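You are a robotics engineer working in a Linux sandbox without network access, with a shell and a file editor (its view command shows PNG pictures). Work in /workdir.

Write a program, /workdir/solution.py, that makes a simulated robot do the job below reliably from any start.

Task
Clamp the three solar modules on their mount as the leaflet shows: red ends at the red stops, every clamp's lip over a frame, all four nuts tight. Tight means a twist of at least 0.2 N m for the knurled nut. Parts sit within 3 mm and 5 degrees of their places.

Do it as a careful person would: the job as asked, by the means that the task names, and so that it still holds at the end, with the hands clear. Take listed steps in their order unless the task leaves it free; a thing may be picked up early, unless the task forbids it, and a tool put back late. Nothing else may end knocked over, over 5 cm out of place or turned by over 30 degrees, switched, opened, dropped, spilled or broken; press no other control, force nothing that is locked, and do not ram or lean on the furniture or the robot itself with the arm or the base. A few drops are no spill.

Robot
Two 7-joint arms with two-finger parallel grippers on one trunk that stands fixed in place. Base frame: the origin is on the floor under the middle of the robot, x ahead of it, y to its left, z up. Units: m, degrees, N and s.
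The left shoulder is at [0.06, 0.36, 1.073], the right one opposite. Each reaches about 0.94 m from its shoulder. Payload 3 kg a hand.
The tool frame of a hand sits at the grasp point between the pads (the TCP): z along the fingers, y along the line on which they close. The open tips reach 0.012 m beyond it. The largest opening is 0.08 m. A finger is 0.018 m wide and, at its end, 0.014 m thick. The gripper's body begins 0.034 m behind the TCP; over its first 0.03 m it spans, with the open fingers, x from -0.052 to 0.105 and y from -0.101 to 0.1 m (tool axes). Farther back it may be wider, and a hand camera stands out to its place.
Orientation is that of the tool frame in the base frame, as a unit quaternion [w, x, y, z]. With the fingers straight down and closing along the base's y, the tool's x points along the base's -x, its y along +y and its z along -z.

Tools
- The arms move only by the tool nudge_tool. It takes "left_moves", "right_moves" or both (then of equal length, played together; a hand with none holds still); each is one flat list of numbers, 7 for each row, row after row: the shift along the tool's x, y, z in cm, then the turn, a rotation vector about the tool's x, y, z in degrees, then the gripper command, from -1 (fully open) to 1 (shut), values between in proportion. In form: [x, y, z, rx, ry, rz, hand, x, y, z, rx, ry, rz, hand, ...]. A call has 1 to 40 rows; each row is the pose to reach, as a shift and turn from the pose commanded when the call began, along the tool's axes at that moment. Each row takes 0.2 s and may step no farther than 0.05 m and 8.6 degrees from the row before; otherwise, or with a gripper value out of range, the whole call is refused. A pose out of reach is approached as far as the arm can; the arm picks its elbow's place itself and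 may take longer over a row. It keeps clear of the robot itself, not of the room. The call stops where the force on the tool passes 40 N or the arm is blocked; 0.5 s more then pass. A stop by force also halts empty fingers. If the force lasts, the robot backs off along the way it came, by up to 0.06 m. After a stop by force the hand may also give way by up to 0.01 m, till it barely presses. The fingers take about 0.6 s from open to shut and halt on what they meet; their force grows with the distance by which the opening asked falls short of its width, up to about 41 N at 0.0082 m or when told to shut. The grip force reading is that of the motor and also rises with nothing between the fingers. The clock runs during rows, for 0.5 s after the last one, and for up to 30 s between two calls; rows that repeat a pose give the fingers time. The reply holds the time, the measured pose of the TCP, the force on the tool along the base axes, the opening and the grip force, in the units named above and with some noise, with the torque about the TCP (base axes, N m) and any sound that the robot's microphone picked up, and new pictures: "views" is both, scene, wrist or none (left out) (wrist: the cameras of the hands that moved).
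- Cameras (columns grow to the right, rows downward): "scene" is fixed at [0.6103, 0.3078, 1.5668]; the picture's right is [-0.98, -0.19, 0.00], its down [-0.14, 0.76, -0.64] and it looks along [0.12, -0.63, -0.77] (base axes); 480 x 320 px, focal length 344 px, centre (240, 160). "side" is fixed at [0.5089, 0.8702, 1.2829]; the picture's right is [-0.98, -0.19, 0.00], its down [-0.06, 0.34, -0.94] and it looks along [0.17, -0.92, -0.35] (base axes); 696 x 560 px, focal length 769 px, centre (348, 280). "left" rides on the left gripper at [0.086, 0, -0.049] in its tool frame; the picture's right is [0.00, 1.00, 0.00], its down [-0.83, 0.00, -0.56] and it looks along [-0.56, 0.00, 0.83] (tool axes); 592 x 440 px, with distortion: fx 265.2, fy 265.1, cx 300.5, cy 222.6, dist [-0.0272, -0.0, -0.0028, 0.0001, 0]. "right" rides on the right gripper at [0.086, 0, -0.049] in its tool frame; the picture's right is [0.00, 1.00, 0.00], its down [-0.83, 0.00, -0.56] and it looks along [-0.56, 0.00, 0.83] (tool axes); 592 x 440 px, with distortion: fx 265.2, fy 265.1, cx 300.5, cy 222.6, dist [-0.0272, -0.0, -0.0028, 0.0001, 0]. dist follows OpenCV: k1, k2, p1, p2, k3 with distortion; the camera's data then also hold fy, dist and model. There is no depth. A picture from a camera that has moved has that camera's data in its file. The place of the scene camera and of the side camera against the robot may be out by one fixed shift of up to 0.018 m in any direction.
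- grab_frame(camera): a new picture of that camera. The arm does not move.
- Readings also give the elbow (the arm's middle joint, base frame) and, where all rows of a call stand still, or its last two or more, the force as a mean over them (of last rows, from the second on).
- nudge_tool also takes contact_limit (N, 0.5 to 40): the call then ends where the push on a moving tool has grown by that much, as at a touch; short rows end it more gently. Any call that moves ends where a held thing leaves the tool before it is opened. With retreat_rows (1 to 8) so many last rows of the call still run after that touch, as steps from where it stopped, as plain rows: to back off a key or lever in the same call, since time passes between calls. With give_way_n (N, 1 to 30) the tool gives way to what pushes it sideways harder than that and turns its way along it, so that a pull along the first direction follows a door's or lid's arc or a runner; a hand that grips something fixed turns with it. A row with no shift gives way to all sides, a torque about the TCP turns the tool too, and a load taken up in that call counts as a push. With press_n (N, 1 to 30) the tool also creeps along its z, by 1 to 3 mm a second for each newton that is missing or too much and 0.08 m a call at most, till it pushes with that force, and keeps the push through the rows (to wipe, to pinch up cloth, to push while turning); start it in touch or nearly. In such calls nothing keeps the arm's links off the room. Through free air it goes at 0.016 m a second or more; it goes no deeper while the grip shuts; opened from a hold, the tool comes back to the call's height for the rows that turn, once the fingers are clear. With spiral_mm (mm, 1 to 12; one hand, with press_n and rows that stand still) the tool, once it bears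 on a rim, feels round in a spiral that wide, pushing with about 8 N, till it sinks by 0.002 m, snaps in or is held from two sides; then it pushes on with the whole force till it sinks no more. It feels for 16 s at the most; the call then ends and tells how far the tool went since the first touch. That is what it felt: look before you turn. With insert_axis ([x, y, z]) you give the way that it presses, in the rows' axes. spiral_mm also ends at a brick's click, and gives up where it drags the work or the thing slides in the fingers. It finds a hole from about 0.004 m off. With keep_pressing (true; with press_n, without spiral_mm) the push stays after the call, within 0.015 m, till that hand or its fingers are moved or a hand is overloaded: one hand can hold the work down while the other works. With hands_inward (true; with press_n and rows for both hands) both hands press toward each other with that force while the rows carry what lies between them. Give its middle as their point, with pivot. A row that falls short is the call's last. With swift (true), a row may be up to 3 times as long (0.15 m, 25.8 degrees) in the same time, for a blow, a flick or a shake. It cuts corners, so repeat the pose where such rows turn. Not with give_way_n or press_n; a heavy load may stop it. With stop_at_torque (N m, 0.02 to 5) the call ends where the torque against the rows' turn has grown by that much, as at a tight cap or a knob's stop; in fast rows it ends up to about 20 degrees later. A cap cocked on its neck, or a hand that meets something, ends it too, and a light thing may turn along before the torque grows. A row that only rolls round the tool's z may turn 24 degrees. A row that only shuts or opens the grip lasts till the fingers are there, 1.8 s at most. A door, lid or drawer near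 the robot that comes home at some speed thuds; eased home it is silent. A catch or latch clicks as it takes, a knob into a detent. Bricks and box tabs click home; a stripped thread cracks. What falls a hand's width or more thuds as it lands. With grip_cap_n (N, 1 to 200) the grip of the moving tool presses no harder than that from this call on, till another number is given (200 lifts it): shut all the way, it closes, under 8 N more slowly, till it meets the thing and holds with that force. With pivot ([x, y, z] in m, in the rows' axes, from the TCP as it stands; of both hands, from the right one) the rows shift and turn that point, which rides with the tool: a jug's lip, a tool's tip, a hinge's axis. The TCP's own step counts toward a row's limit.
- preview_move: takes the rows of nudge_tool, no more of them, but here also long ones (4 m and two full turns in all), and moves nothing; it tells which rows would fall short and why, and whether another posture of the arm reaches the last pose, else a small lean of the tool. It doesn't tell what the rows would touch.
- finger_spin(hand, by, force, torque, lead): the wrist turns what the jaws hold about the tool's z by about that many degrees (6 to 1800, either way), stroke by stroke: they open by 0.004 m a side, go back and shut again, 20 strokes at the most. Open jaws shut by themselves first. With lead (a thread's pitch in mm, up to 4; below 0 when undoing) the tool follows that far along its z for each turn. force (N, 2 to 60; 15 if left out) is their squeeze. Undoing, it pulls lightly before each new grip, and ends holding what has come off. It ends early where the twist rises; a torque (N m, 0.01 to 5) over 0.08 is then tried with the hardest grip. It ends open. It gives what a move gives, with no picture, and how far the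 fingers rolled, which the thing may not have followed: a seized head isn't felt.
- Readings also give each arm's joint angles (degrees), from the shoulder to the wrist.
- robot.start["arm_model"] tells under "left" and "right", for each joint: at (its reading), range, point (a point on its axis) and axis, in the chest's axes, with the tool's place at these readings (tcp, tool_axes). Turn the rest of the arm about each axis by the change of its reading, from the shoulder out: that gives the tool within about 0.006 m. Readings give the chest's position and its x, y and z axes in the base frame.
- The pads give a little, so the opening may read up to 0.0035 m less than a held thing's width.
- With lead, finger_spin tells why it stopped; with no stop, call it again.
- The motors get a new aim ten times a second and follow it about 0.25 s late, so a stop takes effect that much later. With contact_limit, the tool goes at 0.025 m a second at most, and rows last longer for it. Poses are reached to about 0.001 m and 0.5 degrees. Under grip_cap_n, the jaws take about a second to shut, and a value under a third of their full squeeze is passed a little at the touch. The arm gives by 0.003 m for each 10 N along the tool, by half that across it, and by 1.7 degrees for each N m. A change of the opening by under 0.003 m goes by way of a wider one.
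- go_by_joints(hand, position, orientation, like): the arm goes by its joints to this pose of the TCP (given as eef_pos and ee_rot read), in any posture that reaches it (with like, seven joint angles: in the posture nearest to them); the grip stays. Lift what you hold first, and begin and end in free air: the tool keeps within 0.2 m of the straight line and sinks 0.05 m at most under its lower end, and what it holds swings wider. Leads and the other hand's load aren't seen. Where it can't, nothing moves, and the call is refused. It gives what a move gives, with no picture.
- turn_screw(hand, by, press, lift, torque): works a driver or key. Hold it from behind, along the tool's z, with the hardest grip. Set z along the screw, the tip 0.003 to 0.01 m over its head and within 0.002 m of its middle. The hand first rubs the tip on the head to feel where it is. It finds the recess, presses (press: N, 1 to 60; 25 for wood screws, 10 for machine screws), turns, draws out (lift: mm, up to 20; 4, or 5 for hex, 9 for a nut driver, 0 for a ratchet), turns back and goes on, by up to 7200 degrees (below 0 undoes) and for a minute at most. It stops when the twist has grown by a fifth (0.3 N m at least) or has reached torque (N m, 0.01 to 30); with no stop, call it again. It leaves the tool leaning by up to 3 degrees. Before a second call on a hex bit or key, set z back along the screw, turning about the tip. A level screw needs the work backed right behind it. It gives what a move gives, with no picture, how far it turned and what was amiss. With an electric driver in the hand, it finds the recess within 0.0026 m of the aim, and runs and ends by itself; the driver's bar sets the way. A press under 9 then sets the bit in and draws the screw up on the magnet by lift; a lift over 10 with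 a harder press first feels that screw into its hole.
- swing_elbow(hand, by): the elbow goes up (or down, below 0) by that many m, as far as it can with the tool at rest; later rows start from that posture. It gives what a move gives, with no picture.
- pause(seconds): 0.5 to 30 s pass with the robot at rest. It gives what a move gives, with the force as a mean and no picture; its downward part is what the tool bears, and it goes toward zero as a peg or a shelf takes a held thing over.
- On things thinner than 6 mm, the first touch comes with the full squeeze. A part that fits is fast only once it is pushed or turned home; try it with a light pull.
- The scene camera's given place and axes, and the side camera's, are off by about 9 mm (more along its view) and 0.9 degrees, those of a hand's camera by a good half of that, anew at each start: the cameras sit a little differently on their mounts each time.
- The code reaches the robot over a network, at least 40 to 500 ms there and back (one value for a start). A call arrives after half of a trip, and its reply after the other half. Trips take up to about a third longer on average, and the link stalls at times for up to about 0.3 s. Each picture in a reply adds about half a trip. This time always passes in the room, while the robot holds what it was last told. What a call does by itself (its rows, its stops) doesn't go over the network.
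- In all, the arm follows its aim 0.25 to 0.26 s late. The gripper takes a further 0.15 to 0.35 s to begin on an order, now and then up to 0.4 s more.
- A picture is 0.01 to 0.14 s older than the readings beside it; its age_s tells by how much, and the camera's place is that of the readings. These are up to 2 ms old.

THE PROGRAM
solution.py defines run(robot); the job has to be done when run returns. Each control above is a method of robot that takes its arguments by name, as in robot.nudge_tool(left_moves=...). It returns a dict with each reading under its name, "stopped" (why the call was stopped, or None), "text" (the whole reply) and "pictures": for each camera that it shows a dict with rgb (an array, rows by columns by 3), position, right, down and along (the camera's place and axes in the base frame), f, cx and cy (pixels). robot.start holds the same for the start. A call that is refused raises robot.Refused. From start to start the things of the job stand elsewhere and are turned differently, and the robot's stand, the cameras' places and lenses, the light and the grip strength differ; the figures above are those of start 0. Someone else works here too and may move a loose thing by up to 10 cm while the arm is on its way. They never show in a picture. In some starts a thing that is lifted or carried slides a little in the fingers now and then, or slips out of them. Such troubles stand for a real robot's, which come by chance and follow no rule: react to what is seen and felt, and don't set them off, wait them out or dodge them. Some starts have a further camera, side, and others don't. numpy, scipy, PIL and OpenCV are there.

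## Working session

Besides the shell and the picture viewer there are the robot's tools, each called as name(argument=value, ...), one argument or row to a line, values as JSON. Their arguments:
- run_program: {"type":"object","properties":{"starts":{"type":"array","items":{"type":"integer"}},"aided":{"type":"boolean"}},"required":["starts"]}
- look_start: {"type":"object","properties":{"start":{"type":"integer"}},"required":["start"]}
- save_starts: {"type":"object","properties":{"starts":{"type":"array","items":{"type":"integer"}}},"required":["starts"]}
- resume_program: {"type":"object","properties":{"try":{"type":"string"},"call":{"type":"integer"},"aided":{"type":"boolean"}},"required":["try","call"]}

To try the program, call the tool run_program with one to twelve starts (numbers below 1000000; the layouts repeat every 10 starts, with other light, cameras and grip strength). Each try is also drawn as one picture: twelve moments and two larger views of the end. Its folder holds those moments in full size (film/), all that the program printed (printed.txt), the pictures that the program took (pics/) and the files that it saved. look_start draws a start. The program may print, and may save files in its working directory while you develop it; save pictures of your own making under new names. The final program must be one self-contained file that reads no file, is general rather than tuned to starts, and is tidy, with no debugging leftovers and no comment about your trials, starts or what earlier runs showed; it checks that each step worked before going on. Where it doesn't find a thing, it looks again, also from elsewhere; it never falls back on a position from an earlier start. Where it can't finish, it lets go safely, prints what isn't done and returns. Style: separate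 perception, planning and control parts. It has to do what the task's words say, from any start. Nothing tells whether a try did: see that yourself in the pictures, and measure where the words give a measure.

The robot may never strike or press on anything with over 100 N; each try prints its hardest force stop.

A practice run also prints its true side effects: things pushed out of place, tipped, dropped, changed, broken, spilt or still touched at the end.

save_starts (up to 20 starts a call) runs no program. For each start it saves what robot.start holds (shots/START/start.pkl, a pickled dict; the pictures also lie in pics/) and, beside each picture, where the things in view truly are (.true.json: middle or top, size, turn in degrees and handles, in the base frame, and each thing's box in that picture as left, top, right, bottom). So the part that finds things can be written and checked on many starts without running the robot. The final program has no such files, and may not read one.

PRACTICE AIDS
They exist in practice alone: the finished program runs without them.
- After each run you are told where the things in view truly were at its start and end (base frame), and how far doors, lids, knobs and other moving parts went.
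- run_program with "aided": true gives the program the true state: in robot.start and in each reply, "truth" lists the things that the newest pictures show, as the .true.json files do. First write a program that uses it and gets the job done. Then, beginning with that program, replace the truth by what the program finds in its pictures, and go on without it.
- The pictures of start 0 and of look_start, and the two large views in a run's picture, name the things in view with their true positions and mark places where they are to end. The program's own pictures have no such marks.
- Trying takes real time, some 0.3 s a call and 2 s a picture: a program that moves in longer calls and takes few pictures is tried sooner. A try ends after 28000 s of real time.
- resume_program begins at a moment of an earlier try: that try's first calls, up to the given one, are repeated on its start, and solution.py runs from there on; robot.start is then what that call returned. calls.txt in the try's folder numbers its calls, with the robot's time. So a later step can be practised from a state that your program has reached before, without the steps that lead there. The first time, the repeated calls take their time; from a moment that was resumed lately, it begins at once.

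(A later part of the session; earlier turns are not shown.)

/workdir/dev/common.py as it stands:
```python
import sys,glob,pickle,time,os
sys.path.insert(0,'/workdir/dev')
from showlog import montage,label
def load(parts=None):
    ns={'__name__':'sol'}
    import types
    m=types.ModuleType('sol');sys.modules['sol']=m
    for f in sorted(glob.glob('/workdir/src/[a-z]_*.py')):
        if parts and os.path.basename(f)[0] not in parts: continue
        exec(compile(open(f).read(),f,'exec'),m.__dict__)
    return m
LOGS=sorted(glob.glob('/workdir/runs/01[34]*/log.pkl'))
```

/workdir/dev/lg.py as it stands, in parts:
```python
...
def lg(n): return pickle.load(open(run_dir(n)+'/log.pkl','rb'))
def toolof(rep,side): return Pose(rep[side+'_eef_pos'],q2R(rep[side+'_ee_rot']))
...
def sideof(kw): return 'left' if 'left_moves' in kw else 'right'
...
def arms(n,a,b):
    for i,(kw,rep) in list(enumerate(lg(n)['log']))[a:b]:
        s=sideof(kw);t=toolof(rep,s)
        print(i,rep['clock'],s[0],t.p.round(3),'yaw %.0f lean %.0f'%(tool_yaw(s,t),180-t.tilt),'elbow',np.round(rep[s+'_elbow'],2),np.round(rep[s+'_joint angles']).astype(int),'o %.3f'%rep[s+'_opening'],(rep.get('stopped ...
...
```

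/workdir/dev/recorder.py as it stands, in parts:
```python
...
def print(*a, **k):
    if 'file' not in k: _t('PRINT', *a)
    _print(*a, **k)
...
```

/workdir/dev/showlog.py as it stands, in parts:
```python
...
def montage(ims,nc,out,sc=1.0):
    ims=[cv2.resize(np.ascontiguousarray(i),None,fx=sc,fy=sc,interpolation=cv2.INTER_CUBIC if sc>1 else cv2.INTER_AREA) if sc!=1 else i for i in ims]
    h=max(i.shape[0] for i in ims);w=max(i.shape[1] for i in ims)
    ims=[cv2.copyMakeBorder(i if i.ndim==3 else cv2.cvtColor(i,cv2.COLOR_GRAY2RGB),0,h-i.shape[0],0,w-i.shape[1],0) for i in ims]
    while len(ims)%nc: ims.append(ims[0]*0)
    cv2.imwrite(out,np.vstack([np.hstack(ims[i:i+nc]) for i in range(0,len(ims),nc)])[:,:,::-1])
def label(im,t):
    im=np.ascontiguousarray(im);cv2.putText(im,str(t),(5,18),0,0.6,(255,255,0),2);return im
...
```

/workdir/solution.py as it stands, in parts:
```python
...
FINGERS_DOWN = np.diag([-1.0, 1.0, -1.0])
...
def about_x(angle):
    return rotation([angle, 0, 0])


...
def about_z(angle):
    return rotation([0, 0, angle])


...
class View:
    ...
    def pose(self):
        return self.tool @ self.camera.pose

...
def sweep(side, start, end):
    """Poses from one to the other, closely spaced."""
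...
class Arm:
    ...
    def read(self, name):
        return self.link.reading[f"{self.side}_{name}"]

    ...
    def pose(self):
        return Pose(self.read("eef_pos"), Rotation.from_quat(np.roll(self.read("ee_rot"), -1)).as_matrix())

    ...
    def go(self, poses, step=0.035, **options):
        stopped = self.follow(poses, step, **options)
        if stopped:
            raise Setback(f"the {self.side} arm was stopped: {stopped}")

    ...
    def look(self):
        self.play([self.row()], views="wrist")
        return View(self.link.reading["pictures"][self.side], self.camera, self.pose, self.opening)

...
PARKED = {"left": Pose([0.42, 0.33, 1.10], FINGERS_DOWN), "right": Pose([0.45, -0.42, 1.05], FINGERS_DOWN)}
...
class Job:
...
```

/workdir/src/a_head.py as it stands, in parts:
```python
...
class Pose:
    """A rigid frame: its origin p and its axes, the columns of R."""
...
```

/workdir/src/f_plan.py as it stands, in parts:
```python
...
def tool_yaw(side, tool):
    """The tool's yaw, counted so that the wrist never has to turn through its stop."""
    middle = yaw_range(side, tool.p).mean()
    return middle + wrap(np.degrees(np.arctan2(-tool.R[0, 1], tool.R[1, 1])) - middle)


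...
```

```bash
cd /workdir && for n in 107 108 109; do echo == $n; grep -n -i -B3 -A2 block runs/015_start$n/trace.txt | cut -c1-260 | tail -22; done
```

```text
== 107
21-  58  137.9 lower_into_seat True off [0.1, -0.2, -0.1] 
22-  61  142.1 placed_part solar module 0.92 [0.1, -0.3, 0.2] mm [0.3, 0.0, 0.1] deg 
23-  61  142.1 next_move solar module 3: right solar module [0.6883, -0.5875, 0.7537] yaw -49.5 tilt 0.0 -> tool yaw 130 lean 0 skew 0 off -24 open 77 cost 1  
24:  62  142.1    call {} [0.7283, -0.467, 0.8363] F [0.4, 1.7, -0.1] o 0.0767 stopped in row 9 (right hand): the arm was blocked (forearm on something outside); the commanded pose is now t []
25:  62  145.0 PRINT the right arm was stopped: stopped in row 9 (right hand): the arm was blocked (forearm on something outside); the commanded pose is now the measured one
26:  64  146.6    call {} [0.7268, -0.4663, 0.8354] F [-0.7, -0.1, -0.7] o 0.0797 stopped in row 2 (right hand): the arm was blocked; the commanded pose is now the measured one []
27:  64  147.6 PRINT Not finished: the right arm was stopped: stopped in row 2 (right hand): the arm was blocked; the commanded pose is now the measured one
28-  64  147.6 PRINT end 147.6 twists None
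== 108
7-  25   77.2 next_move solar module 2 (again): right knurled nut [0.7553, -0.1997, 0.7567] yaw -2.8 tilt 0.0 -> tool yaw 177 lean 6 skew 0 off -1 open 33 cost 22 RELAY [0.6498, -0.3241, 0.7565] yaw -2.8 tilt 0.0 (4.1s)
8-  31   94.5 held_part knurled nut 0.69 [-0.6, -0.0, 0.3] mm [0.1, 0.7, 0.0] deg 
9-  32   96.7 pick width 0.0236 force 32.4 held [-0.4, -0.0, 0.8] 
10:  33   96.7    call {} [0.6777, -0.2841, 0.8337] F [-0.8, 1.2, 0.1] o 0.0236 stopped in row 6 (right hand): the arm was blocked (forearm on something outside); the commanded pose is now t []
11:  33   99.4 PRINT the right arm was stopped: stopped in row 6 (right hand): the arm was blocked (forearm on something outside); the commanded pose is now the measured one
12:  34   99.4    call {} [0.6686, -0.2941, 0.8357] F [0.0, 0.0, -0.8] o 0.0236 stopped in row 3 (right hand): the arm was blocked (forearm on something outside); the commanded pose is now t []
13:  34  101.4 PRINT Not finished: the right arm was stopped: stopped in row 3 (right hand): the arm was blocked (forearm on something outside); the commanded pose is now the measured one
14-  34  101.4 PRINT end 101.4 twists None
== 109
35-  95  229.0 lower_into_seat True off [0.1, -0.3, 0.0] 
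36-  98  233.3 placed_part solar module 0.94 [0.2, -0.0, 0.2] mm [-0.1, -0.1, -0.0] deg 
37-  98  233.3 next_move solar module 3: right solar module [0.6551, -0.5957, 0.754] yaw -112.3 tilt 0.0 -> tool yaw 68 lean 0 skew 0 off -24 open 77 cost 1  
38:  99  233.3    call {} [0.6651, -0.5722, 0.8368] F [0.0, 0.8, -0.4] o 0.0767 stopped in row 13 (right hand): the arm was blocked (forearm on something outside); the commanded pose is now  []
39:  99  237.1 PRINT the right arm was stopped: stopped in row 13 (right hand): the arm was blocked (forearm on something outside); the commanded pose is now the measured one
40- 118  272.1 find_parts mid [0.593, -0.034, 0.755] 168/0 0.90; knu [0.647, -0.177, 0.758] 4/0 0.90; sol [0.655, -0.596, 0.754] -112/0 0.89; mid [0.671, -0.04, 0.755] 17/0 0.86; knu [0.619, -0.265, 0.757] -4/0 0.85; knu [0.669, -0.418, 0.757] -22/0 0.85; knu 
41- 118  272.1 next_move solar module 3: right solar module [0.655, -0.5959, 0.7543] yaw -112.4 tilt 0.0 -> tool yaw 68 lean 0 skew 0 off -24 open 77 cost 2  
42: 119  272.1    call {} [0.6718, -0.5116, 0.845] F [0.0, 0.2, -0.3] o 0.0766 stopped in row 14 (right hand): the arm was blocked (forearm on something outside); the commanded pose is now  []
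43: 119  288.0 PRINT the right arm was stopped: stopped in row 14 (right hand): the arm was blocked (forearm on something outside); the commanded pose is now the measured one
44- 138  321.8 find_parts mid [0.671, -0.04, 0.755] 18/0 0.88; knu [0.552, -0.357, 0.757] -6/0 0.87; knu [0.619, -0.265, 0.757] 2/0 0.86; mid [0.593, -0.034, 0.755] 168/0 0.85; knu [0.669, -0.418, 0.757] 6/0 0.84; knu [0.647, -0.176, 0.757] -1/0 0.84; end [0.6
45- 138  321.8 next_move solar module 3: right solar module [0.655, -0.5958, 0.7539] yaw -112.3 tilt 0.0 -> tool yaw 68 lean 0 skew 0 off -24 open 77 cost 1  
46: 139  321.8    call {} [0.6812, -0.4515, 0.8522] F [0.5, -0.1, -0.2] o 0.0766 stopped in row 9 (right hand): the arm was blocked (forearm on something outside); the commanded pose is now t []
47: 139  335.6 PRINT the right arm was stopped: stopped in row 9 (right hand): the arm was blocked (forearm on something outside); the commanded pose is now the measured one
48- 158  369.9 find_parts mid [0.593, -0.034, 0.755] 168/0 0.89; knu [0.647, -0.176, 0.757] -2/0 0.89; mid [0.671, -0.04, 0.755] 17/0 0.86; sol [0.655, -0.596, 0.754] -112/0 0.85; knu [0.669, -0.418, 0.757] -22/0 0.84; knu [0.619, -0.265, 0.757] 3/0 0.83; knu 
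49- 158  369.9 next_move solar module 3: right solar module [0.6549, -0.596, 0.7542] yaw -112.3 tilt 0.0 -> tool yaw 68 lean 0 skew 0 off -24 open 77 cost 2  
50: 159  369.9    call {} [0.68, -0.4431, 0.8534] F [0.4, -0.1, 0.4] o 0.0762 stopped in row 11 (right hand): the arm was blocked (forearm on something outside); the commanded pose is now  []
51: 159  386.0 PRINT the right arm was stopped: stopped in row 11 (right hand): the arm was blocked (forearm on something outside); the commanded pose is now the measured one
52: 159  386.0 PRINT Not finished: the right arm was stopped: stopped in row 11 (right hand): the arm was blocked (forearm on something outside); the commanded pose is now the measured one
53- 159  386.0 PRINT end 386.0 twists None
```

View /workdir/runs/015_start107/film.png

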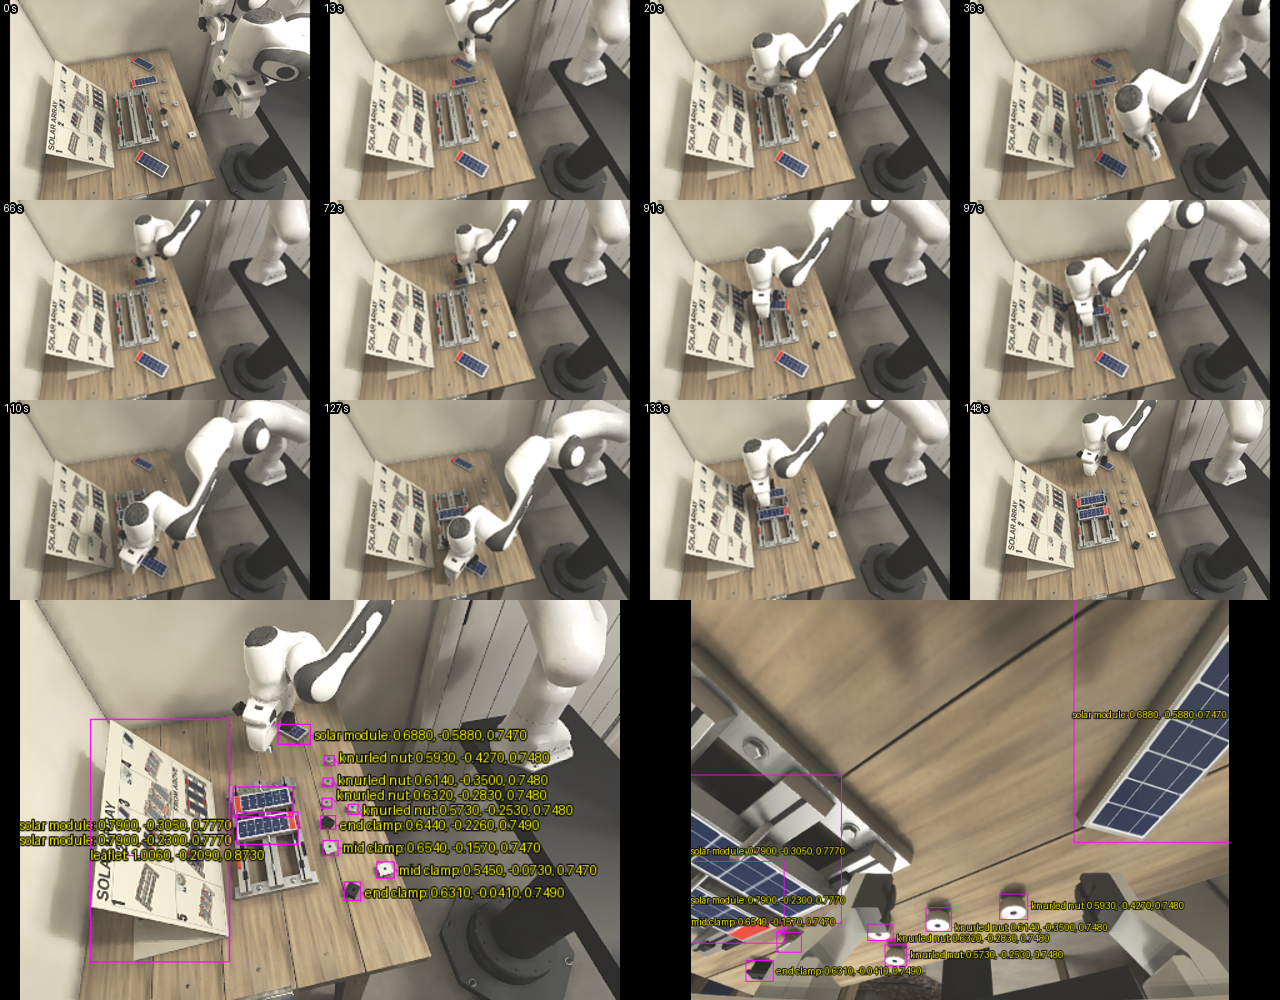

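```bash
cd /workdir && python -c "
import cv2,glob
from dev.showlog import montage
ims=[cv2.imread(sorted(glob.glob('runs/015_start%d/film/*.png'%n))[-1])[:,:,::-1] for n in (107,108,109)]
ims.append(cv2.imread('start0/pics/000_scene.png')[:,:,::-1])
print([i.shape for i in ims])
montage(ims,2,'view/a.png',1.4)
"; python dev/lg.py 107 52 66; python dev/lg.py 108 18 36
```

```text
[(400, 640, 3), (400, 640, 3), (400, 640, 3), (320, 480, 3)]
52 127.3 r [ 0.769 -0.002  0.756] yaw 137 lean 0 elbow [ 0.36 -0.23  1.05] [  16   81   28   38  -30   66 -103] o 0.055 
53 129.4 r [ 0.769 -0.002  0.836] yaw 137 lean 0 elbow [ 0.36 -0.25  1.11] [  13   70   29   46  -30   69 -101] o 0.055 
54 132.6 r [ 0.813 -0.304  0.837] yaw 180 lean 0 elbow [ 0.37 -0.41  1.17] [ -19   61   36   69  -36   61 -160] o 0.055 
55 133.4 r [ 0.813 -0.304  0.836] yaw 180 lean 0 elbow [ 0.37 -0.41  1.17] [ -19   61   36   69  -36   61 -160] o 0.055 
56 136.1 r [ 0.814 -0.305  0.797] yaw 180 lean 0 elbow [ 0.38 -0.41  1.15] [ -18   65   35   67  -37   59 -160] o 0.055 
57 137.9 r [ 0.814 -0.305  0.786] yaw 180 lean 0 elbow [ 0.38 -0.41  1.13] [ -18   67   36   66  -39   59 -160] o 0.055 stopped in row 6 (right hand): the force on the tool changed
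58 139.3 r [ 0.814 -0.305  0.786] yaw 180 lean 0 elbow [ 0.38 -0.41  1.14] [ -18   67   36   66  -39   59 -160] o 0.062 
59 141.3 r [ 0.815 -0.304  0.836] yaw 180 lean 0 elbow [ 0.37 -0.42  1.17] [ -19   62   37   68  -37   62 -160] o 0.062 
60 142.1 r [ 0.815 -0.304  0.836] yaw 180 lean 0 elbow [ 0.37 -0.42  1.17] [ -19   62   37   68  -37   62 -160] o 0.062 
61 145.0 r [ 0.728 -0.467  0.836] yaw 150 lean 0 elbow [ 0.3  -0.49  1.25] [ -38   46   34   96  -31   48 -140] o 0.077 stopped in row 9 (right hand): the arm was blocked (forearm 
62 146.6 r [ 0.728 -0.468  0.836] yaw 149 lean 0 elbow [ 0.3  -0.49  1.25] [ -38   46   34   96  -31   48 -140] o 0.062 
63 147.6 r [ 0.727 -0.466  0.835] yaw 148 lean 0 elbow [ 0.31 -0.49  1.25] [ -38   45   33   96  -31   48 -139] o 0.080 stopped in row 2 (right hand): the arm was blocked; the comm
18 40.0 r [0.734 0.022 0.903] yaw 25 lean 8 elbow [ 0.32 -0.24  1.22] [ 22  48  11  74 -11  52  10] o 0.080 
19 40.9 r [0.734 0.022 0.903] yaw 25 lean 8 elbow [ 0.32 -0.24  1.22] [ 22  48  11  74 -11  52  10] o 0.080 
20 43.6 r [ 0.71  -0.18   0.881] yaw -0 lean 21 elbow [ 0.28 -0.3   1.31] [ 16  30  -1 114 -16  17  30] o 0.080 
21 44.5 r [ 0.71  -0.18   0.881] yaw -0 lean 21 elbow [ 0.28 -0.3   1.31] [ 16  30  -1 114 -16  17  30] o 0.080 
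22 74.6 r [ 0.751 -0.198  0.84 ] yaw 159 lean 3 elbow [ 0.35 -0.39  1.22] [ -16   51   36   88  -38   51 -125] o 0.033 
23 76.3 r [ 0.754 -0.201  0.836] yaw 178 lean 6 elbow [ 0.35 -0.41  1.22] [ -19   52   40   90  -44   48 -141] o 0.033 
24 77.2 r [ 0.754 -0.201  0.836] yaw 178 lean 6 elbow [ 0.35 -0.4   1.22] [ -19   52   40   90  -44   48 -141] o 0.033 
25 85.3 r [ 0.754 -0.199  0.836] yaw 177 lean 6 elbow [ 0.35 -0.4   1.22] [ -19   52   39   90  -44   48 -140] o 0.033 
26 88.2 r [ 0.755 -0.2    0.792] yaw 177 lean 6 elbow [ 0.36 -0.4   1.19] [ -16   56   36   88  -46   45 -139] o 0.033 
27 89.5 r [ 0.755 -0.2    0.794] yaw 177 lean 6 elbow [ 0.36 -0.4   1.19] [ -17   56   36   88  -46   44 -139] o 0.033 
28 92.0 r [ 0.755 -0.2    0.759] yaw 177 lean 6 elbow [ 0.37 -0.4   1.17] [ -15   60   34   87  -47   42 -138] o 0.033 
29 93.6 r [ 0.755 -0.2    0.759] yaw 177 lean 6 elbow [ 0.37 -0.4   1.17] [ -15   60   34   87  -47   42 -138] o 0.024 
30 94.5 r [ 0.755 -0.2    0.759] yaw 177 lean 6 elbow [ 0.37 -0.4   1.17] [ -15   60   34   87  -47   42 -138] o 0.024 
31 96.7 r [ 0.755 -0.199  0.837] yaw 177 lean 6 elbow [ 0.35 -0.4   1.22] [ -18   52   39   90  -43   47 -140] o 0.024 
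32 99.4 r [ 0.678 -0.284  0.834] yaw 177 lean 6 elbow [ 0.3  -0.44  1.28] [ -30   38   37  114  -40   35 -144] o 0.024 stopped in row 6 (right hand): the arm was blocked (forearm 
33 101.4 r [ 0.669 -0.294  0.836] yaw 178 lean 7 elbow [ 0.29 -0.43  1.29] [ -28   35   34  116  -36   32 -147] o 0.024 stopped in row 3 (right hand): the arm was blocked (forearm 
```

View /workdir/view/a.png

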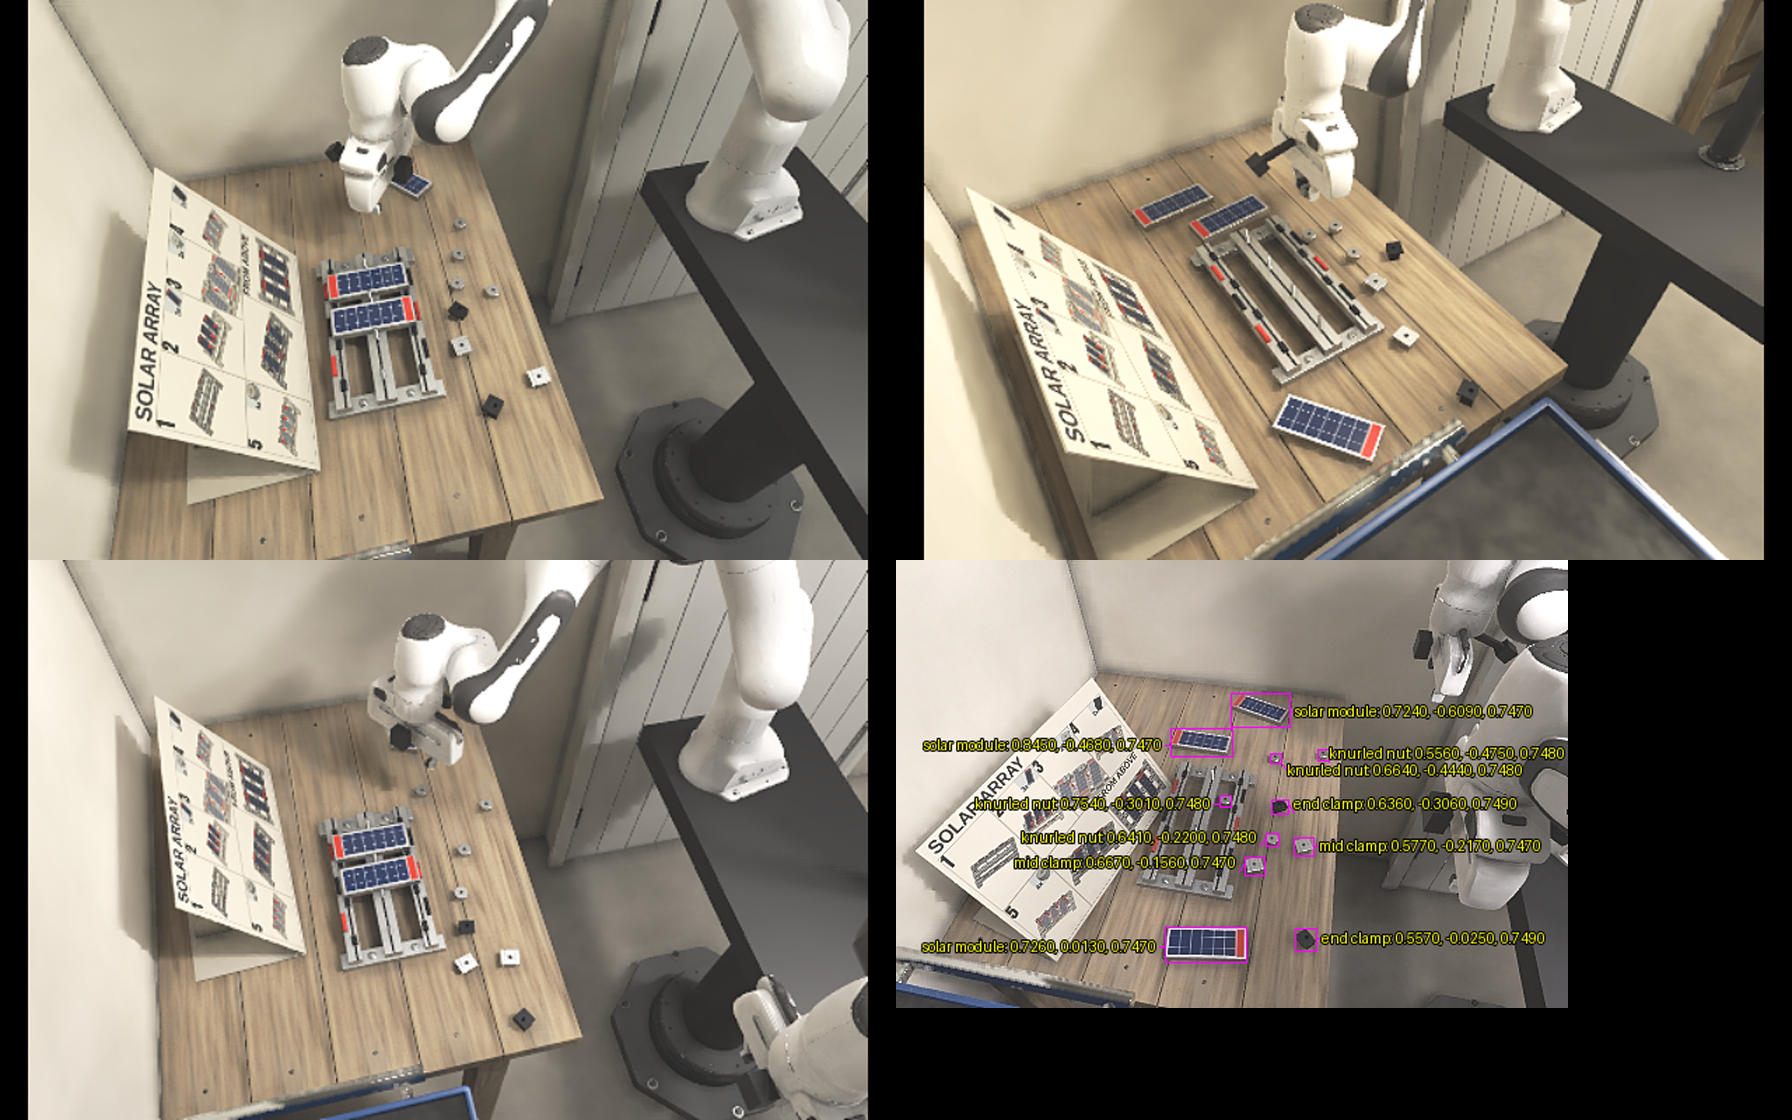

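View /workdir/start0/pics/000_side.png

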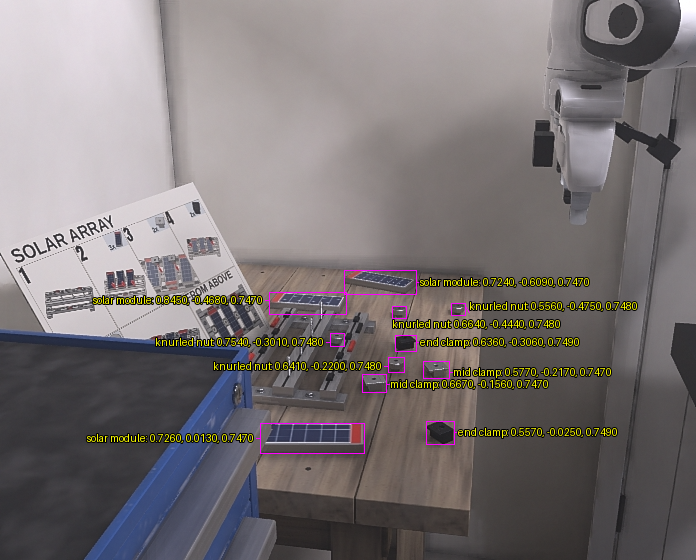

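```bash
cd /workdir && cat > dev/t_block.py <<'E'
from lg import *
rows=[]
for n in range(100,112):
    X=lg(n)
    for i,(kw,rep) in enumerate(X['log']):
        if sideof(kw)!='right': continue
        t=toolof(rep,'right');st=rep.get('stopped') or ''
        rows.append([n,i,'blocked' in st,*rep['right_elbow'],*t.p,tool_yaw('right',t),*rep['right_joint angles']])
A=np.array(rows,float);np.save('/tmp/post.npy',A)
np.set_printoptions(linewidth=200,suppress=True,precision=3)
print(A[A[:,2]>0])
F=A[A[:,2]==0]
for b in A[A[:,2]>0]:
    d=np.linalg.norm(F[:,3:6]-b[3:6],axis=1)+100*(F[:,0]==b[0])*(abs(F[:,1]-b[1])<4)
    print('near',b[:2]);print(F[np.argsort(d)[:2]])
print(F[np.argsort(F[:,4])[:200:25]])
E
cd dev && python t_block.py; grep -n "blocked" ../runs/015_start108/calls.txt | head -3 | cut -c1-900
```

```text
[[ 107.      61.       1.       0.305   -0.493    1.246    0.728   -0.467    0.836  149.51   -38.      45.6     33.6     95.7    -31.4     48.5   -140.5  ]
 [ 107.      63.       1.       0.306   -0.491    1.248    0.727   -0.466    0.835  147.589  -37.8     45.4     33.2     96.1    -31.2     48.1   -138.7  ]
 [ 108.      32.       1.       0.298   -0.438    1.279    0.678   -0.284    0.834  177.374  -29.7     37.9     37.1    113.6    -40.5     34.7   -143.6  ]
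 [ 108.      33.       1.       0.292   -0.433    1.293    0.669   -0.294    0.836  177.953  -28.      34.8     33.7    116.5    -36.3     31.9   -147.3  ]
 [ 109.      98.       1.       0.285   -0.466    1.286    0.665   -0.572    0.837   67.73   -27.5     34.6      8.6    106.2     -7.5     40.     -82.4  ]
 [ 109.     118.       1.       0.277   -0.462    1.295    0.672   -0.512    0.845   54.408  -31.      32.7     17.2    110.2    -10.1     37.5    -62.9  ]
 [ 109.     138.       1.       0.278   -0.451    1.301    0.681   -0.452    0.852   48.541  -31.      31.6     22.1    113.4     -8.4     33.1    -54.   ]
 [ 109.     158.       1.       0.272   -0.453    1.302    0.68    -0.443    0.853   39.124  -31.4     31.2     23.3    114.5    -10.9     31.9    -41.8  ]]
near [107.  61.]
[[105.     54.      0.      0.319  -0.493   1.227   0.751  -0.543   0.834  67.984 -34.     49.1    24.3    84.7   -23.6    51.3   -70.3  ]
 [105.     53.      0.      0.319  -0.493   1.227   0.751  -0.544   0.834  68.079 -34.     49.2    24.3    84.7   -23.6    51.3   -70.3  ]]
near [107.  63.]
[[105.     53.      0.      0.319  -0.493   1.227   0.751  -0.544   0.834  68.079 -34.     49.2    24.3    84.7   -23.6    51.3   -70.3  ]
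 [105.     54.      0.      0.319  -0.493   1.227   0.751  -0.543   0.834  67.984 -34.     49.1    24.3    84.7   -23.6    51.3   -70.3  ]]
near [108.  32.]
[[100.    219.      0.      0.299  -0.437   1.28    0.664  -0.445   0.793  87.731 -22.9    36.4    14.7   112.9   -16.1    32.4   -85.   ]
 [100.    216.      0.      0.298  -0.437   1.282   0.664  -0.444   0.792  87.731 -22.8    36.5    14.7   112.8   -16.1    32.4   -84.9  ]]
near [108.  33.]
[[ 103.      40.       0.       0.288   -0.435    1.295    0.65    -0.265    0.837  174.491  -30.6     35.1     39.3    118.7    -42.6     33.7   -136.3  ]
 [ 103.      35.       0.       0.287   -0.435    1.294    0.649   -0.265    0.834  174.148  -30.5     35.5     39.2    118.7    -43.1     33.6   -135.5  ]]
near [109.  98.]
[[109.    119.      0.      0.277  -0.462   1.295   0.671  -0.512   0.845  54.308 -31.     32.8    17.1   110.2   -10.1    37.5   -62.8  ]
 [101.    263.      0.      0.29   -0.449   1.286   0.607  -0.438   0.759  93.486 -26.4    35.1    16.    123.5   -23.2    24.    -85.3  ]]
near [109. 118.]
[[109.    139.      0.      0.278  -0.451   1.301   0.681  -0.451   0.852  48.534 -31.     31.6    22.1   113.4    -8.5    33.1   -53.9  ]
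 [109.     99.      0.      0.285  -0.466   1.286   0.665  -0.572   0.837  67.825 -27.5    34.6     8.6   106.1    -7.5    40.    -82.5  ]]
near [109. 138.]
[[101.    259.      0.      0.273  -0.447   1.304   0.608  -0.439   0.793  93.648 -28.9    30.7    19.    124.7   -20.4    27.5   -87.7  ]
 [101.    261.      0.      0.273  -0.446   1.305   0.607  -0.438   0.793  93.079 -28.5    30.6    18.8   124.7   -20.4    28.1   -87.1  ]]
near [109. 158.]
[[109.    139.      0.      0.278  -0.451   1.301   0.681  -0.451   0.852  48.534 -31.     31.6    22.1   113.4    -8.5    33.1   -53.9  ]
 [101.    259.      0.      0.273  -0.447   1.304   0.608  -0.439   0.793  93.648 -28.9    30.7    19.    124.7   -20.4    27.5   -87.7  ]]
[[105.     62.      0.      0.335  -0.5     1.176   0.753  -0.545   0.757  67.985 -32.     57.9    21.6    80.8   -25.     46.1   -70.2  ]
 [105.     33.      0.      0.322  -0.48    1.226   0.752  -0.547   0.836  67.825 -29.5    47.8    18.1    84.7   -17.     50.1   -73.8  ]
 [111.     75.      0.      0.345  -0.468   1.194   0.762  -0.563   0.791  61.338 -23.4    53.9     9.6    78.7   -10.6    48.2   -72.   ]
 [104.     48.      0.      0.365  -0.463   1.122   0.81   -0.583   0.79   25.654 -20.     66.6     6.2    54.4    -6.6    59.4   -39.8  ]
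 [102.    209.      0.      0.313  -0.455   1.255   0.672  -0.464   0.757  93.324 -24.8    42.6    14.8   108.6   -19.     31.    -90.7  ]
 [106.    241.      0.      0.316  -0.448   1.254   0.668  -0.45    0.758  96.162 -22.9    41.5    14.    110.1   -18.6    30.3   -92.3  ]
 [103.     69.      0.      0.313  -0.442   1.262   0.717  -0.54    0.836   1.604 -19.7    40.2     5.     95.7    -4.5    44.4   -14.3  ]
 [111.    278.      0.      0.292  -0.436   1.286   0.608  -0.438   0.758  87.408 -23.     34.9    13.    123.6   -19.5    23.2   -81.7  ]]
```

```bash
cd /workdir/dev && cat > t_block2.py <<'E'
from lg import *
np.set_printoptions(linewidth=200,suppress=True,precision=3)
A=np.load('/tmp/post.npy')
W={}
for n in range(100,112):
    X=lg(n);w=X['world'];W[n]=Pose(w[0],w[1]);print(n,w[0],'%.1f'%W[n].yaw,np.round(w[2:5],3))
print(X['log'][0][1]['arm_model']['right'])
print([k for k in X['log'][0][1]])
E
python t_block2.py
```

```text
100 [ 0.79 -0.23  0.77] 0.0 [-0.28  -0.464  0.352]
101 [ 0.79 -0.23  0.77] -0.0 [-0.28  -0.464  0.352]
102 [ 0.79 -0.23  0.77] -0.0 [-0.28  -0.464  0.352]
103 [ 0.79 -0.18  0.77] 0.0 [-0.28  -0.464  0.352]
104 [ 0.79 -0.23  0.77] 0.0 [-0.28  -0.464  0.352]
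105 [ 0.79 -0.23  0.77] 0.0 [-0.28  -0.464  0.352]
106 [ 0.79 -0.23  0.77] -0.0 [-0.28  -0.464  0.352]
107 [ 0.79 -0.23  0.77] 0.0 [-0.28  -0.464  0.352]
108 [ 0.79 -0.18  0.77] 0.0 [-0.28  -0.464  0.352]
109 [ 0.79 -0.23  0.77] 0.0 [-0.28  -0.464  0.352]
110 [ 0.79  -0.23   0.769] 0.1 [-0.28  -0.464  0.352]
111 [ 0.79 -0.23  0.77] -0.0 [-0.28  -0.464  0.352]
{'at': [-19.08, -25.38, -0.04, 140.57, -0.02, 64.82, -19.1], 'range': [[-164.0, 164.0], [-99.0, 99.0], [-164.0, 164.0], [6.0, 174.0], [-164.0, 164.0], [-33.0, 179.0], [-209.0, 119.0]], 'point': [[0.06, -0.36, 0.0], [0.06, -0.36, 0.0], [-0.068, -0.3157, 0.2855], [0.0024, -0.3401, 0.3209], [0.3639, -0.4654, 0.2321], [0.3639, -0.4654, 0.2321], [0.4471, -0.4942, 0.1251]], 'axis': [[0.0, 0.0, 1.0], [0.3269, 0.9451, 0.0], [-0.4051, 0.1401, 0.9035], [0.3274, 0.9449, 0.0003], [0.8551, -0.2962, -0.4255], [0.3272, 0.9449, -0.0001], [-0.0001, -0.0001, -1.0]], 'slides': [False, False, False, False, False, False, False], 'tcp': [0.4471, -0.4942, 0.0251], 'tool_axes': [[-1.0, 0.0, 0.0001], [0.0, 1.0, -0.0001], [-0.0001, -0.0001, -1.0]]}
['stopped', 'clock', 'left_eef_pos', 'left_ee_rot', 'left_ft_force', 'left_moment', 'left_opening', 'left_finger_force', 'left_joint angles', 'left_elbow', 'right_eef_pos', 'right_ee_rot', 'right_ft_force', 'right_moment', 'right_opening', 'right_finger_force', 'right_joint angles', 'right_elbow', 'chest position', 'chest axes', 'truth', 'pictures', 'arm_model']
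```

```bash
cd /workdir && cat > dev/x_room.py <<'E'

def run(robot):
    job = Job(robot)
    L, R = job.arms['left'], job.arms['right']
    L.go(sweep("left", L.pose, PARKED["left"]))
    R.go(sweep("right", R.pose, Pose([0.62, -0.15, 1.10], FINGERS_DOWN)))
    R.go([Pose([0.62, -0.22, 1.22], about_x(-75) @ FINGERS_DOWN)])
    R.look()
    R.go([Pose([0.62, -0.22, 1.22], about_z(-50) @ about_x(-85) @ FINGERS_DOWN)])
    R.look()
    print(R.pose.p, R.read('elbow'))
E
cat src/[a-z]_*.py dev/x_room.py > solution.py
```

```text
(no output)
```

run_program(
  starts=[103,107,108,109],
)

```text
start 103: the program ran to its end; ended at 14 s after 6 calls; force stops 0; side effects: none; picture: runs/016_start103/film.png
truly, at the start (base frame, m): solar module middle [0.804, 0.063, 0.747], turned 128.0 degrees; solar module middle [0.828, -0.416, 0.747], turned -65.0 degrees; solar module middle [0.742, -0.538, 0.747], turned -88.0 degrees; end clamp middle [0.623, -0.009, 0.749], turned -154.0 degrees; mid clamp middle [0.599, -0.098, 0.747], turned 115.0 degrees; mid clamp middle [0.685, -0.082, 0.747], turned -73.0 degrees; end clamp middle [0.625, -0.195, 0.749], turned 71.0 degrees; knurled nut middle [0.758, -0.214, 0.748], turned 103.0 degrees; knurled nut middle [0.613, -0.317, 0.748], turned -120.0 degrees; knurled nut middle [0.643, -0.373, 0.748], turned 123.0 degrees; knurled nut middle [0.584, -0.369, 0.748], turned -171.0 degrees
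truly, at the end (base frame, m): solar module middle [0.804, 0.063, 0.747], turned 128.0 degrees; solar module middle [0.828, -0.416, 0.747], turned -65.0 degrees; solar module middle [0.742, -0.538, 0.747], turned -88.0 degrees; end clamp middle [0.623, -0.009, 0.749], turned -154.0 degrees; mid clamp middle [0.599, -0.098, 0.747], turned 115.0 degrees; mid clamp middle [0.685, -0.082, 0.747], turned -73.0 degrees; end clamp middle [0.625, -0.195, 0.749], turned 71.0 degrees; knurled nut middle [0.758, -0.214, 0.748], turned 103.0 degrees; knurled nut middle [0.613, -0.317, 0.748], turned -120.0 degrees; knurled nut middle [0.643, -0.373, 0.748], turned 123.0 degrees; knurled nut middle [0.584, -0.369, 0.748], turned -171.0 degrees
[ 0.6197 -0.2211  1.2203] [0.335, -0.1993, 1.1487]

start 107: the program ran to its end; ended at 14 s after 6 calls; force stops 0; side effects: none; picture: runs/016_start107/film.png
truly, at the start (base frame, m): solar module middle [0.751, 0.014, 0.747], turned -133.0 degrees; solar module middle [0.703, -0.443, 0.747], turned -88.0 degrees; solar module middle [0.688, -0.588, 0.747], turned -140.0 degrees; end clamp middle [0.631, -0.041, 0.749], turned -40.0 degrees; mid clamp middle [0.545, -0.073, 0.747], turned 5.0 degrees; mid clamp middle [0.654, -0.157, 0.747], turned -83.0 degrees; end clamp middle [0.644, -0.226, 0.749], turned 41.0 degrees; knurled nut middle [0.573, -0.253, 0.748], turned 58.0 degrees; knurled nut middle [0.614, -0.35, 0.748], turned -73.0 degrees; knurled nut middle [0.632, -0.283, 0.748], turned 93.0 degrees; knurled nut middle [0.593, -0.427, 0.748], turned -171.0 degrees
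truly, at the end (base frame, m): solar module middle [0.751, 0.014, 0.747], turned -133.0 degrees; solar module middle [0.703, -0.443, 0.747], turned -88.0 degrees; solar module middle [0.688, -0.588, 0.747], turned -140.0 degrees; end clamp middle [0.631, -0.041, 0.749], turned -40.0 degrees; mid clamp middle [0.545, -0.073, 0.747], turned 5.0 degrees; mid clamp middle [0.654, -0.157, 0.747], turned -83.0 degrees; end clamp middle [0.644, -0.226, 0.749], turned 41.0 degrees; knurled nut middle [0.573, -0.253, 0.748], turned 58.0 degrees; knurled nut middle [0.614, -0.35, 0.748], turned -73.0 degrees; knurled nut middle [0.632, -0.283, 0.748], turned 93.0 degrees; knurled nut middle [0.593, -0.427, 0.748], turned -171.0 degrees
[ 0.6192 -0.2206  1.2194] [0.3333, -0.1971, 1.1556]

start 108: the program ran to its end; ended at 14 s after 6 calls; force stops 0; side effects: none; picture: runs/016_start108/film.png
truly, at the start (base frame, m): solar module middle [0.863, 0.066, 0.747], turned 35.0 degrees; solar module middle [0.776, -0.393, 0.747], turned -85.0 degrees; solar module middle [0.848, -0.48, 0.747], turned -87.0 degrees; end clamp middle [0.673, 0.13, 0.749], turned -65.0 degrees; mid clamp middle [0.683, 0.005, 0.747], turned 106.0 degrees; mid clamp middle [0.654, -0.111, 0.747], turned 100.0 degrees; end clamp middle [0.58, -0.154, 0.749], turned 156.0 degrees; knurled nut middle [0.645, -0.185, 0.748], turned 148.0 degrees; knurled nut middle [0.755, -0.2, 0.748], turned -135.0 degrees; knurled nut middle [0.684, -0.267, 0.748], turned -118.0 degrees; knurled nut middle [0.632, -0.26, 0.748], turned -4.0 degrees
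truly, at the end (base frame, m): solar module middle [0.863, 0.066, 0.747], turned 35.0 degrees; solar module middle [0.776, -0.393, 0.747], turned -85.0 degrees; solar module middle [0.848, -0.48, 0.747], turned -87.0 degrees; end clamp middle [0.673, 0.13, 0.749], turned -65.0 degrees; mid clamp middle [0.683, 0.005, 0.747], turned 106.0 degrees; mid clamp middle [0.654, -0.111, 0.747], turned 100.0 degrees; end clamp middle [0.58, -0.154, 0.749], turned 156.0 degrees; knurled nut middle [0.645, -0.185, 0.748], turned 148.0 degrees; knurled nut middle [0.755, -0.2, 0.748], turned -135.0 degrees; knurled nut middle [0.684, -0.267, 0.748], turned -118.0 degrees; knurled nut middle [0.632, -0.26, 0.748], turned -4.0 degrees
[ 0.6193 -0.2205  1.2193] [0.3275, -0.1971, 1.1557]

start 109: the program ran to its end; ended at 13 s after 6 calls; force stops 0; side effects: none; picture: runs/016_start109/film.png
truly, at the start (base frame, m): solar module middle [0.832, 0.049, 0.747], turned -96.0 degrees; solar module middle [0.802, -0.462, 0.747], turned -71.0 degrees; solar module middle [0.655, -0.596, 0.747], turned 158.0 degrees; end clamp middle [0.6, 0.077, 0.749], turned -152.0 degrees; mid clamp middle [0.67, -0.04, 0.747], turned 17.0 degrees; mid clamp middle [0.868, -0.032, 0.747], turned -13.0 degrees; end clamp middle [0.653, -0.106, 0.749], turned 80.0 degrees; knurled nut middle [0.646, -0.176, 0.748], turned 126.0 degrees; knurled nut middle [0.619, -0.265, 0.748], turned 56.0 degrees; knurled nut middle [0.669, -0.418, 0.748], turned -92.0 degrees; knurled nut middle [0.552, -0.358, 0.748], turned -93.0 degrees
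truly, at the end (base frame, m): solar module middle [0.832, 0.049, 0.747], turned -96.0 degrees; solar module middle [0.802, -0.462, 0.747], turned -71.0 degrees; solar module middle [0.655, -0.596, 0.747], turned 158.0 degrees; end clamp middle [0.6, 0.077, 0.749], turned -152.0 degrees; mid clamp middle [0.67, -0.04, 0.747], turned 17.0 degrees; mid clamp middle [0.868, -0.032, 0.747], turned -13.0 degrees; end clamp middle [0.653, -0.106, 0.749], turned 80.0 degrees; knurled nut middle [0.646, -0.176, 0.748], turned 126.0 degrees; knurled nut middle [0.619, -0.265, 0.748], turned 56.0 degrees; knurled nut middle [0.669, -0.418, 0.748], turned -92.0 degrees; knurled nut middle [0.552, -0.358, 0.748], turned -93.0 degrees
[ 0.6195 -0.2206  1.2202] [0.3312, -0.1944, 1.1577]
```

```bash
cd /workdir && ls runs/016_start103/pics; python -c "
import cv2,glob,numpy as np
from dev.showlog import montage,label
ims=[]
for n in (103,107,108,109):
  for f in sorted(glob.glob('runs/016_start%d/pics/*right.png'%n))[-2:]:
    ims.append(label(np.rot90(cv2.imread(f)[:,:,::-1],-1),n))
montage(ims,4,'view/a.png',0.8)
"
```

```text
000_left.json
000_left.png
000_right.json
000_right.png
000_scene.json
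000_scene.png
000_side.json
000_side.png
005_right.json
005_right.png
008_right.json
008_right.png
```

View /workdir/view/a.png

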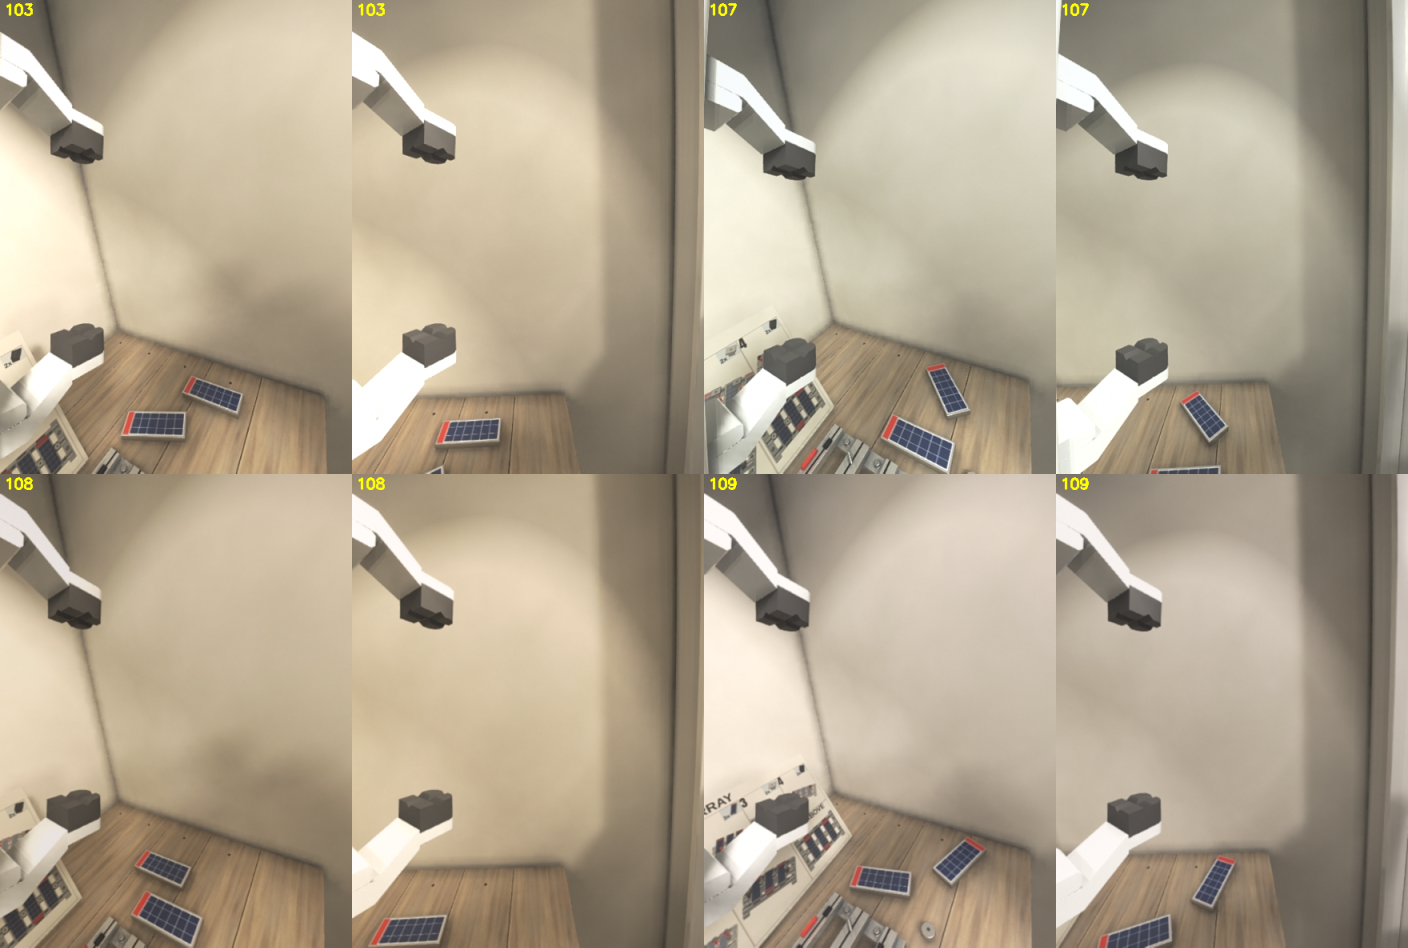

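```bash
cd /workdir && cat > dev/x_room.py <<'E'

def run(robot):
    job = Job(robot)
    L, R = job.arms['left'], job.arms['right']
    L.go(sweep("left", L.pose, PARKED["left"]))
    R.go(sweep("right", R.pose, Pose([0.62, -0.15, 1.10], FINGERS_DOWN)))
    R.go([Pose([0.62, -0.22, 1.22], about_x(-75) @ FINGERS_DOWN)])
    R.go([Pose([0.60, -0.25, 1.22], about_z(-75) @ about_x(-85) @ FINGERS_DOWN)])
    R.look()
    R.go([Pose([0.55, -0.40, 1.22], about_z(-90) @ about_x(-85) @ FINGERS_DOWN)])
    R.look()
    R.go([Pose([0.55, -0.52, 1.15], about_z(-90) @ about_x(-70) @ FINGERS_DOWN)])
    R.look()
    print(R.pose.p, R.read('elbow'))
E
cat src/[a-z]_*.py dev/x_room.py > solution.py
```

```text
(no output)
```

run_program(
  starts=[107],
  aided=true,
)

```text
start 107: the program ran to its end; ended at 19 s after 9 calls; force stops 0; side effects: none; picture: runs/017_start107/film.png
truly, at the start (base frame, m): solar module middle [0.751, 0.014, 0.747], turned -133.0 degrees; solar module middle [0.703, -0.443, 0.747], turned -88.0 degrees; solar module middle [0.688, -0.588, 0.747], turned -140.0 degrees; end clamp middle [0.631, -0.041, 0.749], turned -40.0 degrees; mid clamp middle [0.545, -0.073, 0.747], turned 5.0 degrees; mid clamp middle [0.654, -0.157, 0.747], turned -83.0 degrees; end clamp middle [0.644, -0.226, 0.749], turned 41.0 degrees; knurled nut middle [0.573, -0.253, 0.748], turned 58.0 degrees; knurled nut middle [0.614, -0.35, 0.748], turned -73.0 degrees; knurled nut middle [0.632, -0.283, 0.748], turned 93.0 degrees; knurled nut middle [0.593, -0.427, 0.748], turned -171.0 degrees
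truly, at the end (base frame, m): solar module middle [0.751, 0.014, 0.747], turned -133.0 degrees; solar module middle [0.703, -0.443, 0.747], turned -88.0 degrees; solar module middle [0.688, -0.588, 0.747], turned -140.0 degrees; end clamp middle [0.631, -0.041, 0.749], turned -40.0 degrees; mid clamp middle [0.545, -0.073, 0.747], turned 5.0 degrees; mid clamp middle [0.654, -0.157, 0.747], turned -83.0 degrees; end clamp middle [0.644, -0.226, 0.749], turned 41.0 degrees; knurled nut middle [0.573, -0.253, 0.748], turned 58.0 degrees; knurled nut middle [0.614, -0.35, 0.748], turned -73.0 degrees; knurled nut middle [0.632, -0.283, 0.748], turned 93.0 degrees; knurled nut middle [0.593, -0.427, 0.748], turned -171.0 degrees
[ 0.5495 -0.5203  1.1498] [0.3619, -0.3227, 1.1897]
```

```bash
cd /workdir && python -c "
import cv2,glob,numpy as np
from dev.showlog import montage,label
ims=[]
fs=sorted(glob.glob('runs/017_start107/pics/*right.png'))[1:];print(fs)
for f in fs:
    ims.append(np.rot90(cv2.imread(f)[:,:,::-1],-1))
montage(ims,3,'view/a.png',1)
"
```

```text
['runs/017_start107/pics/007_right.png', 'runs/017_start107/pics/009_right.png', 'runs/017_start107/pics/012_right.png']
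```

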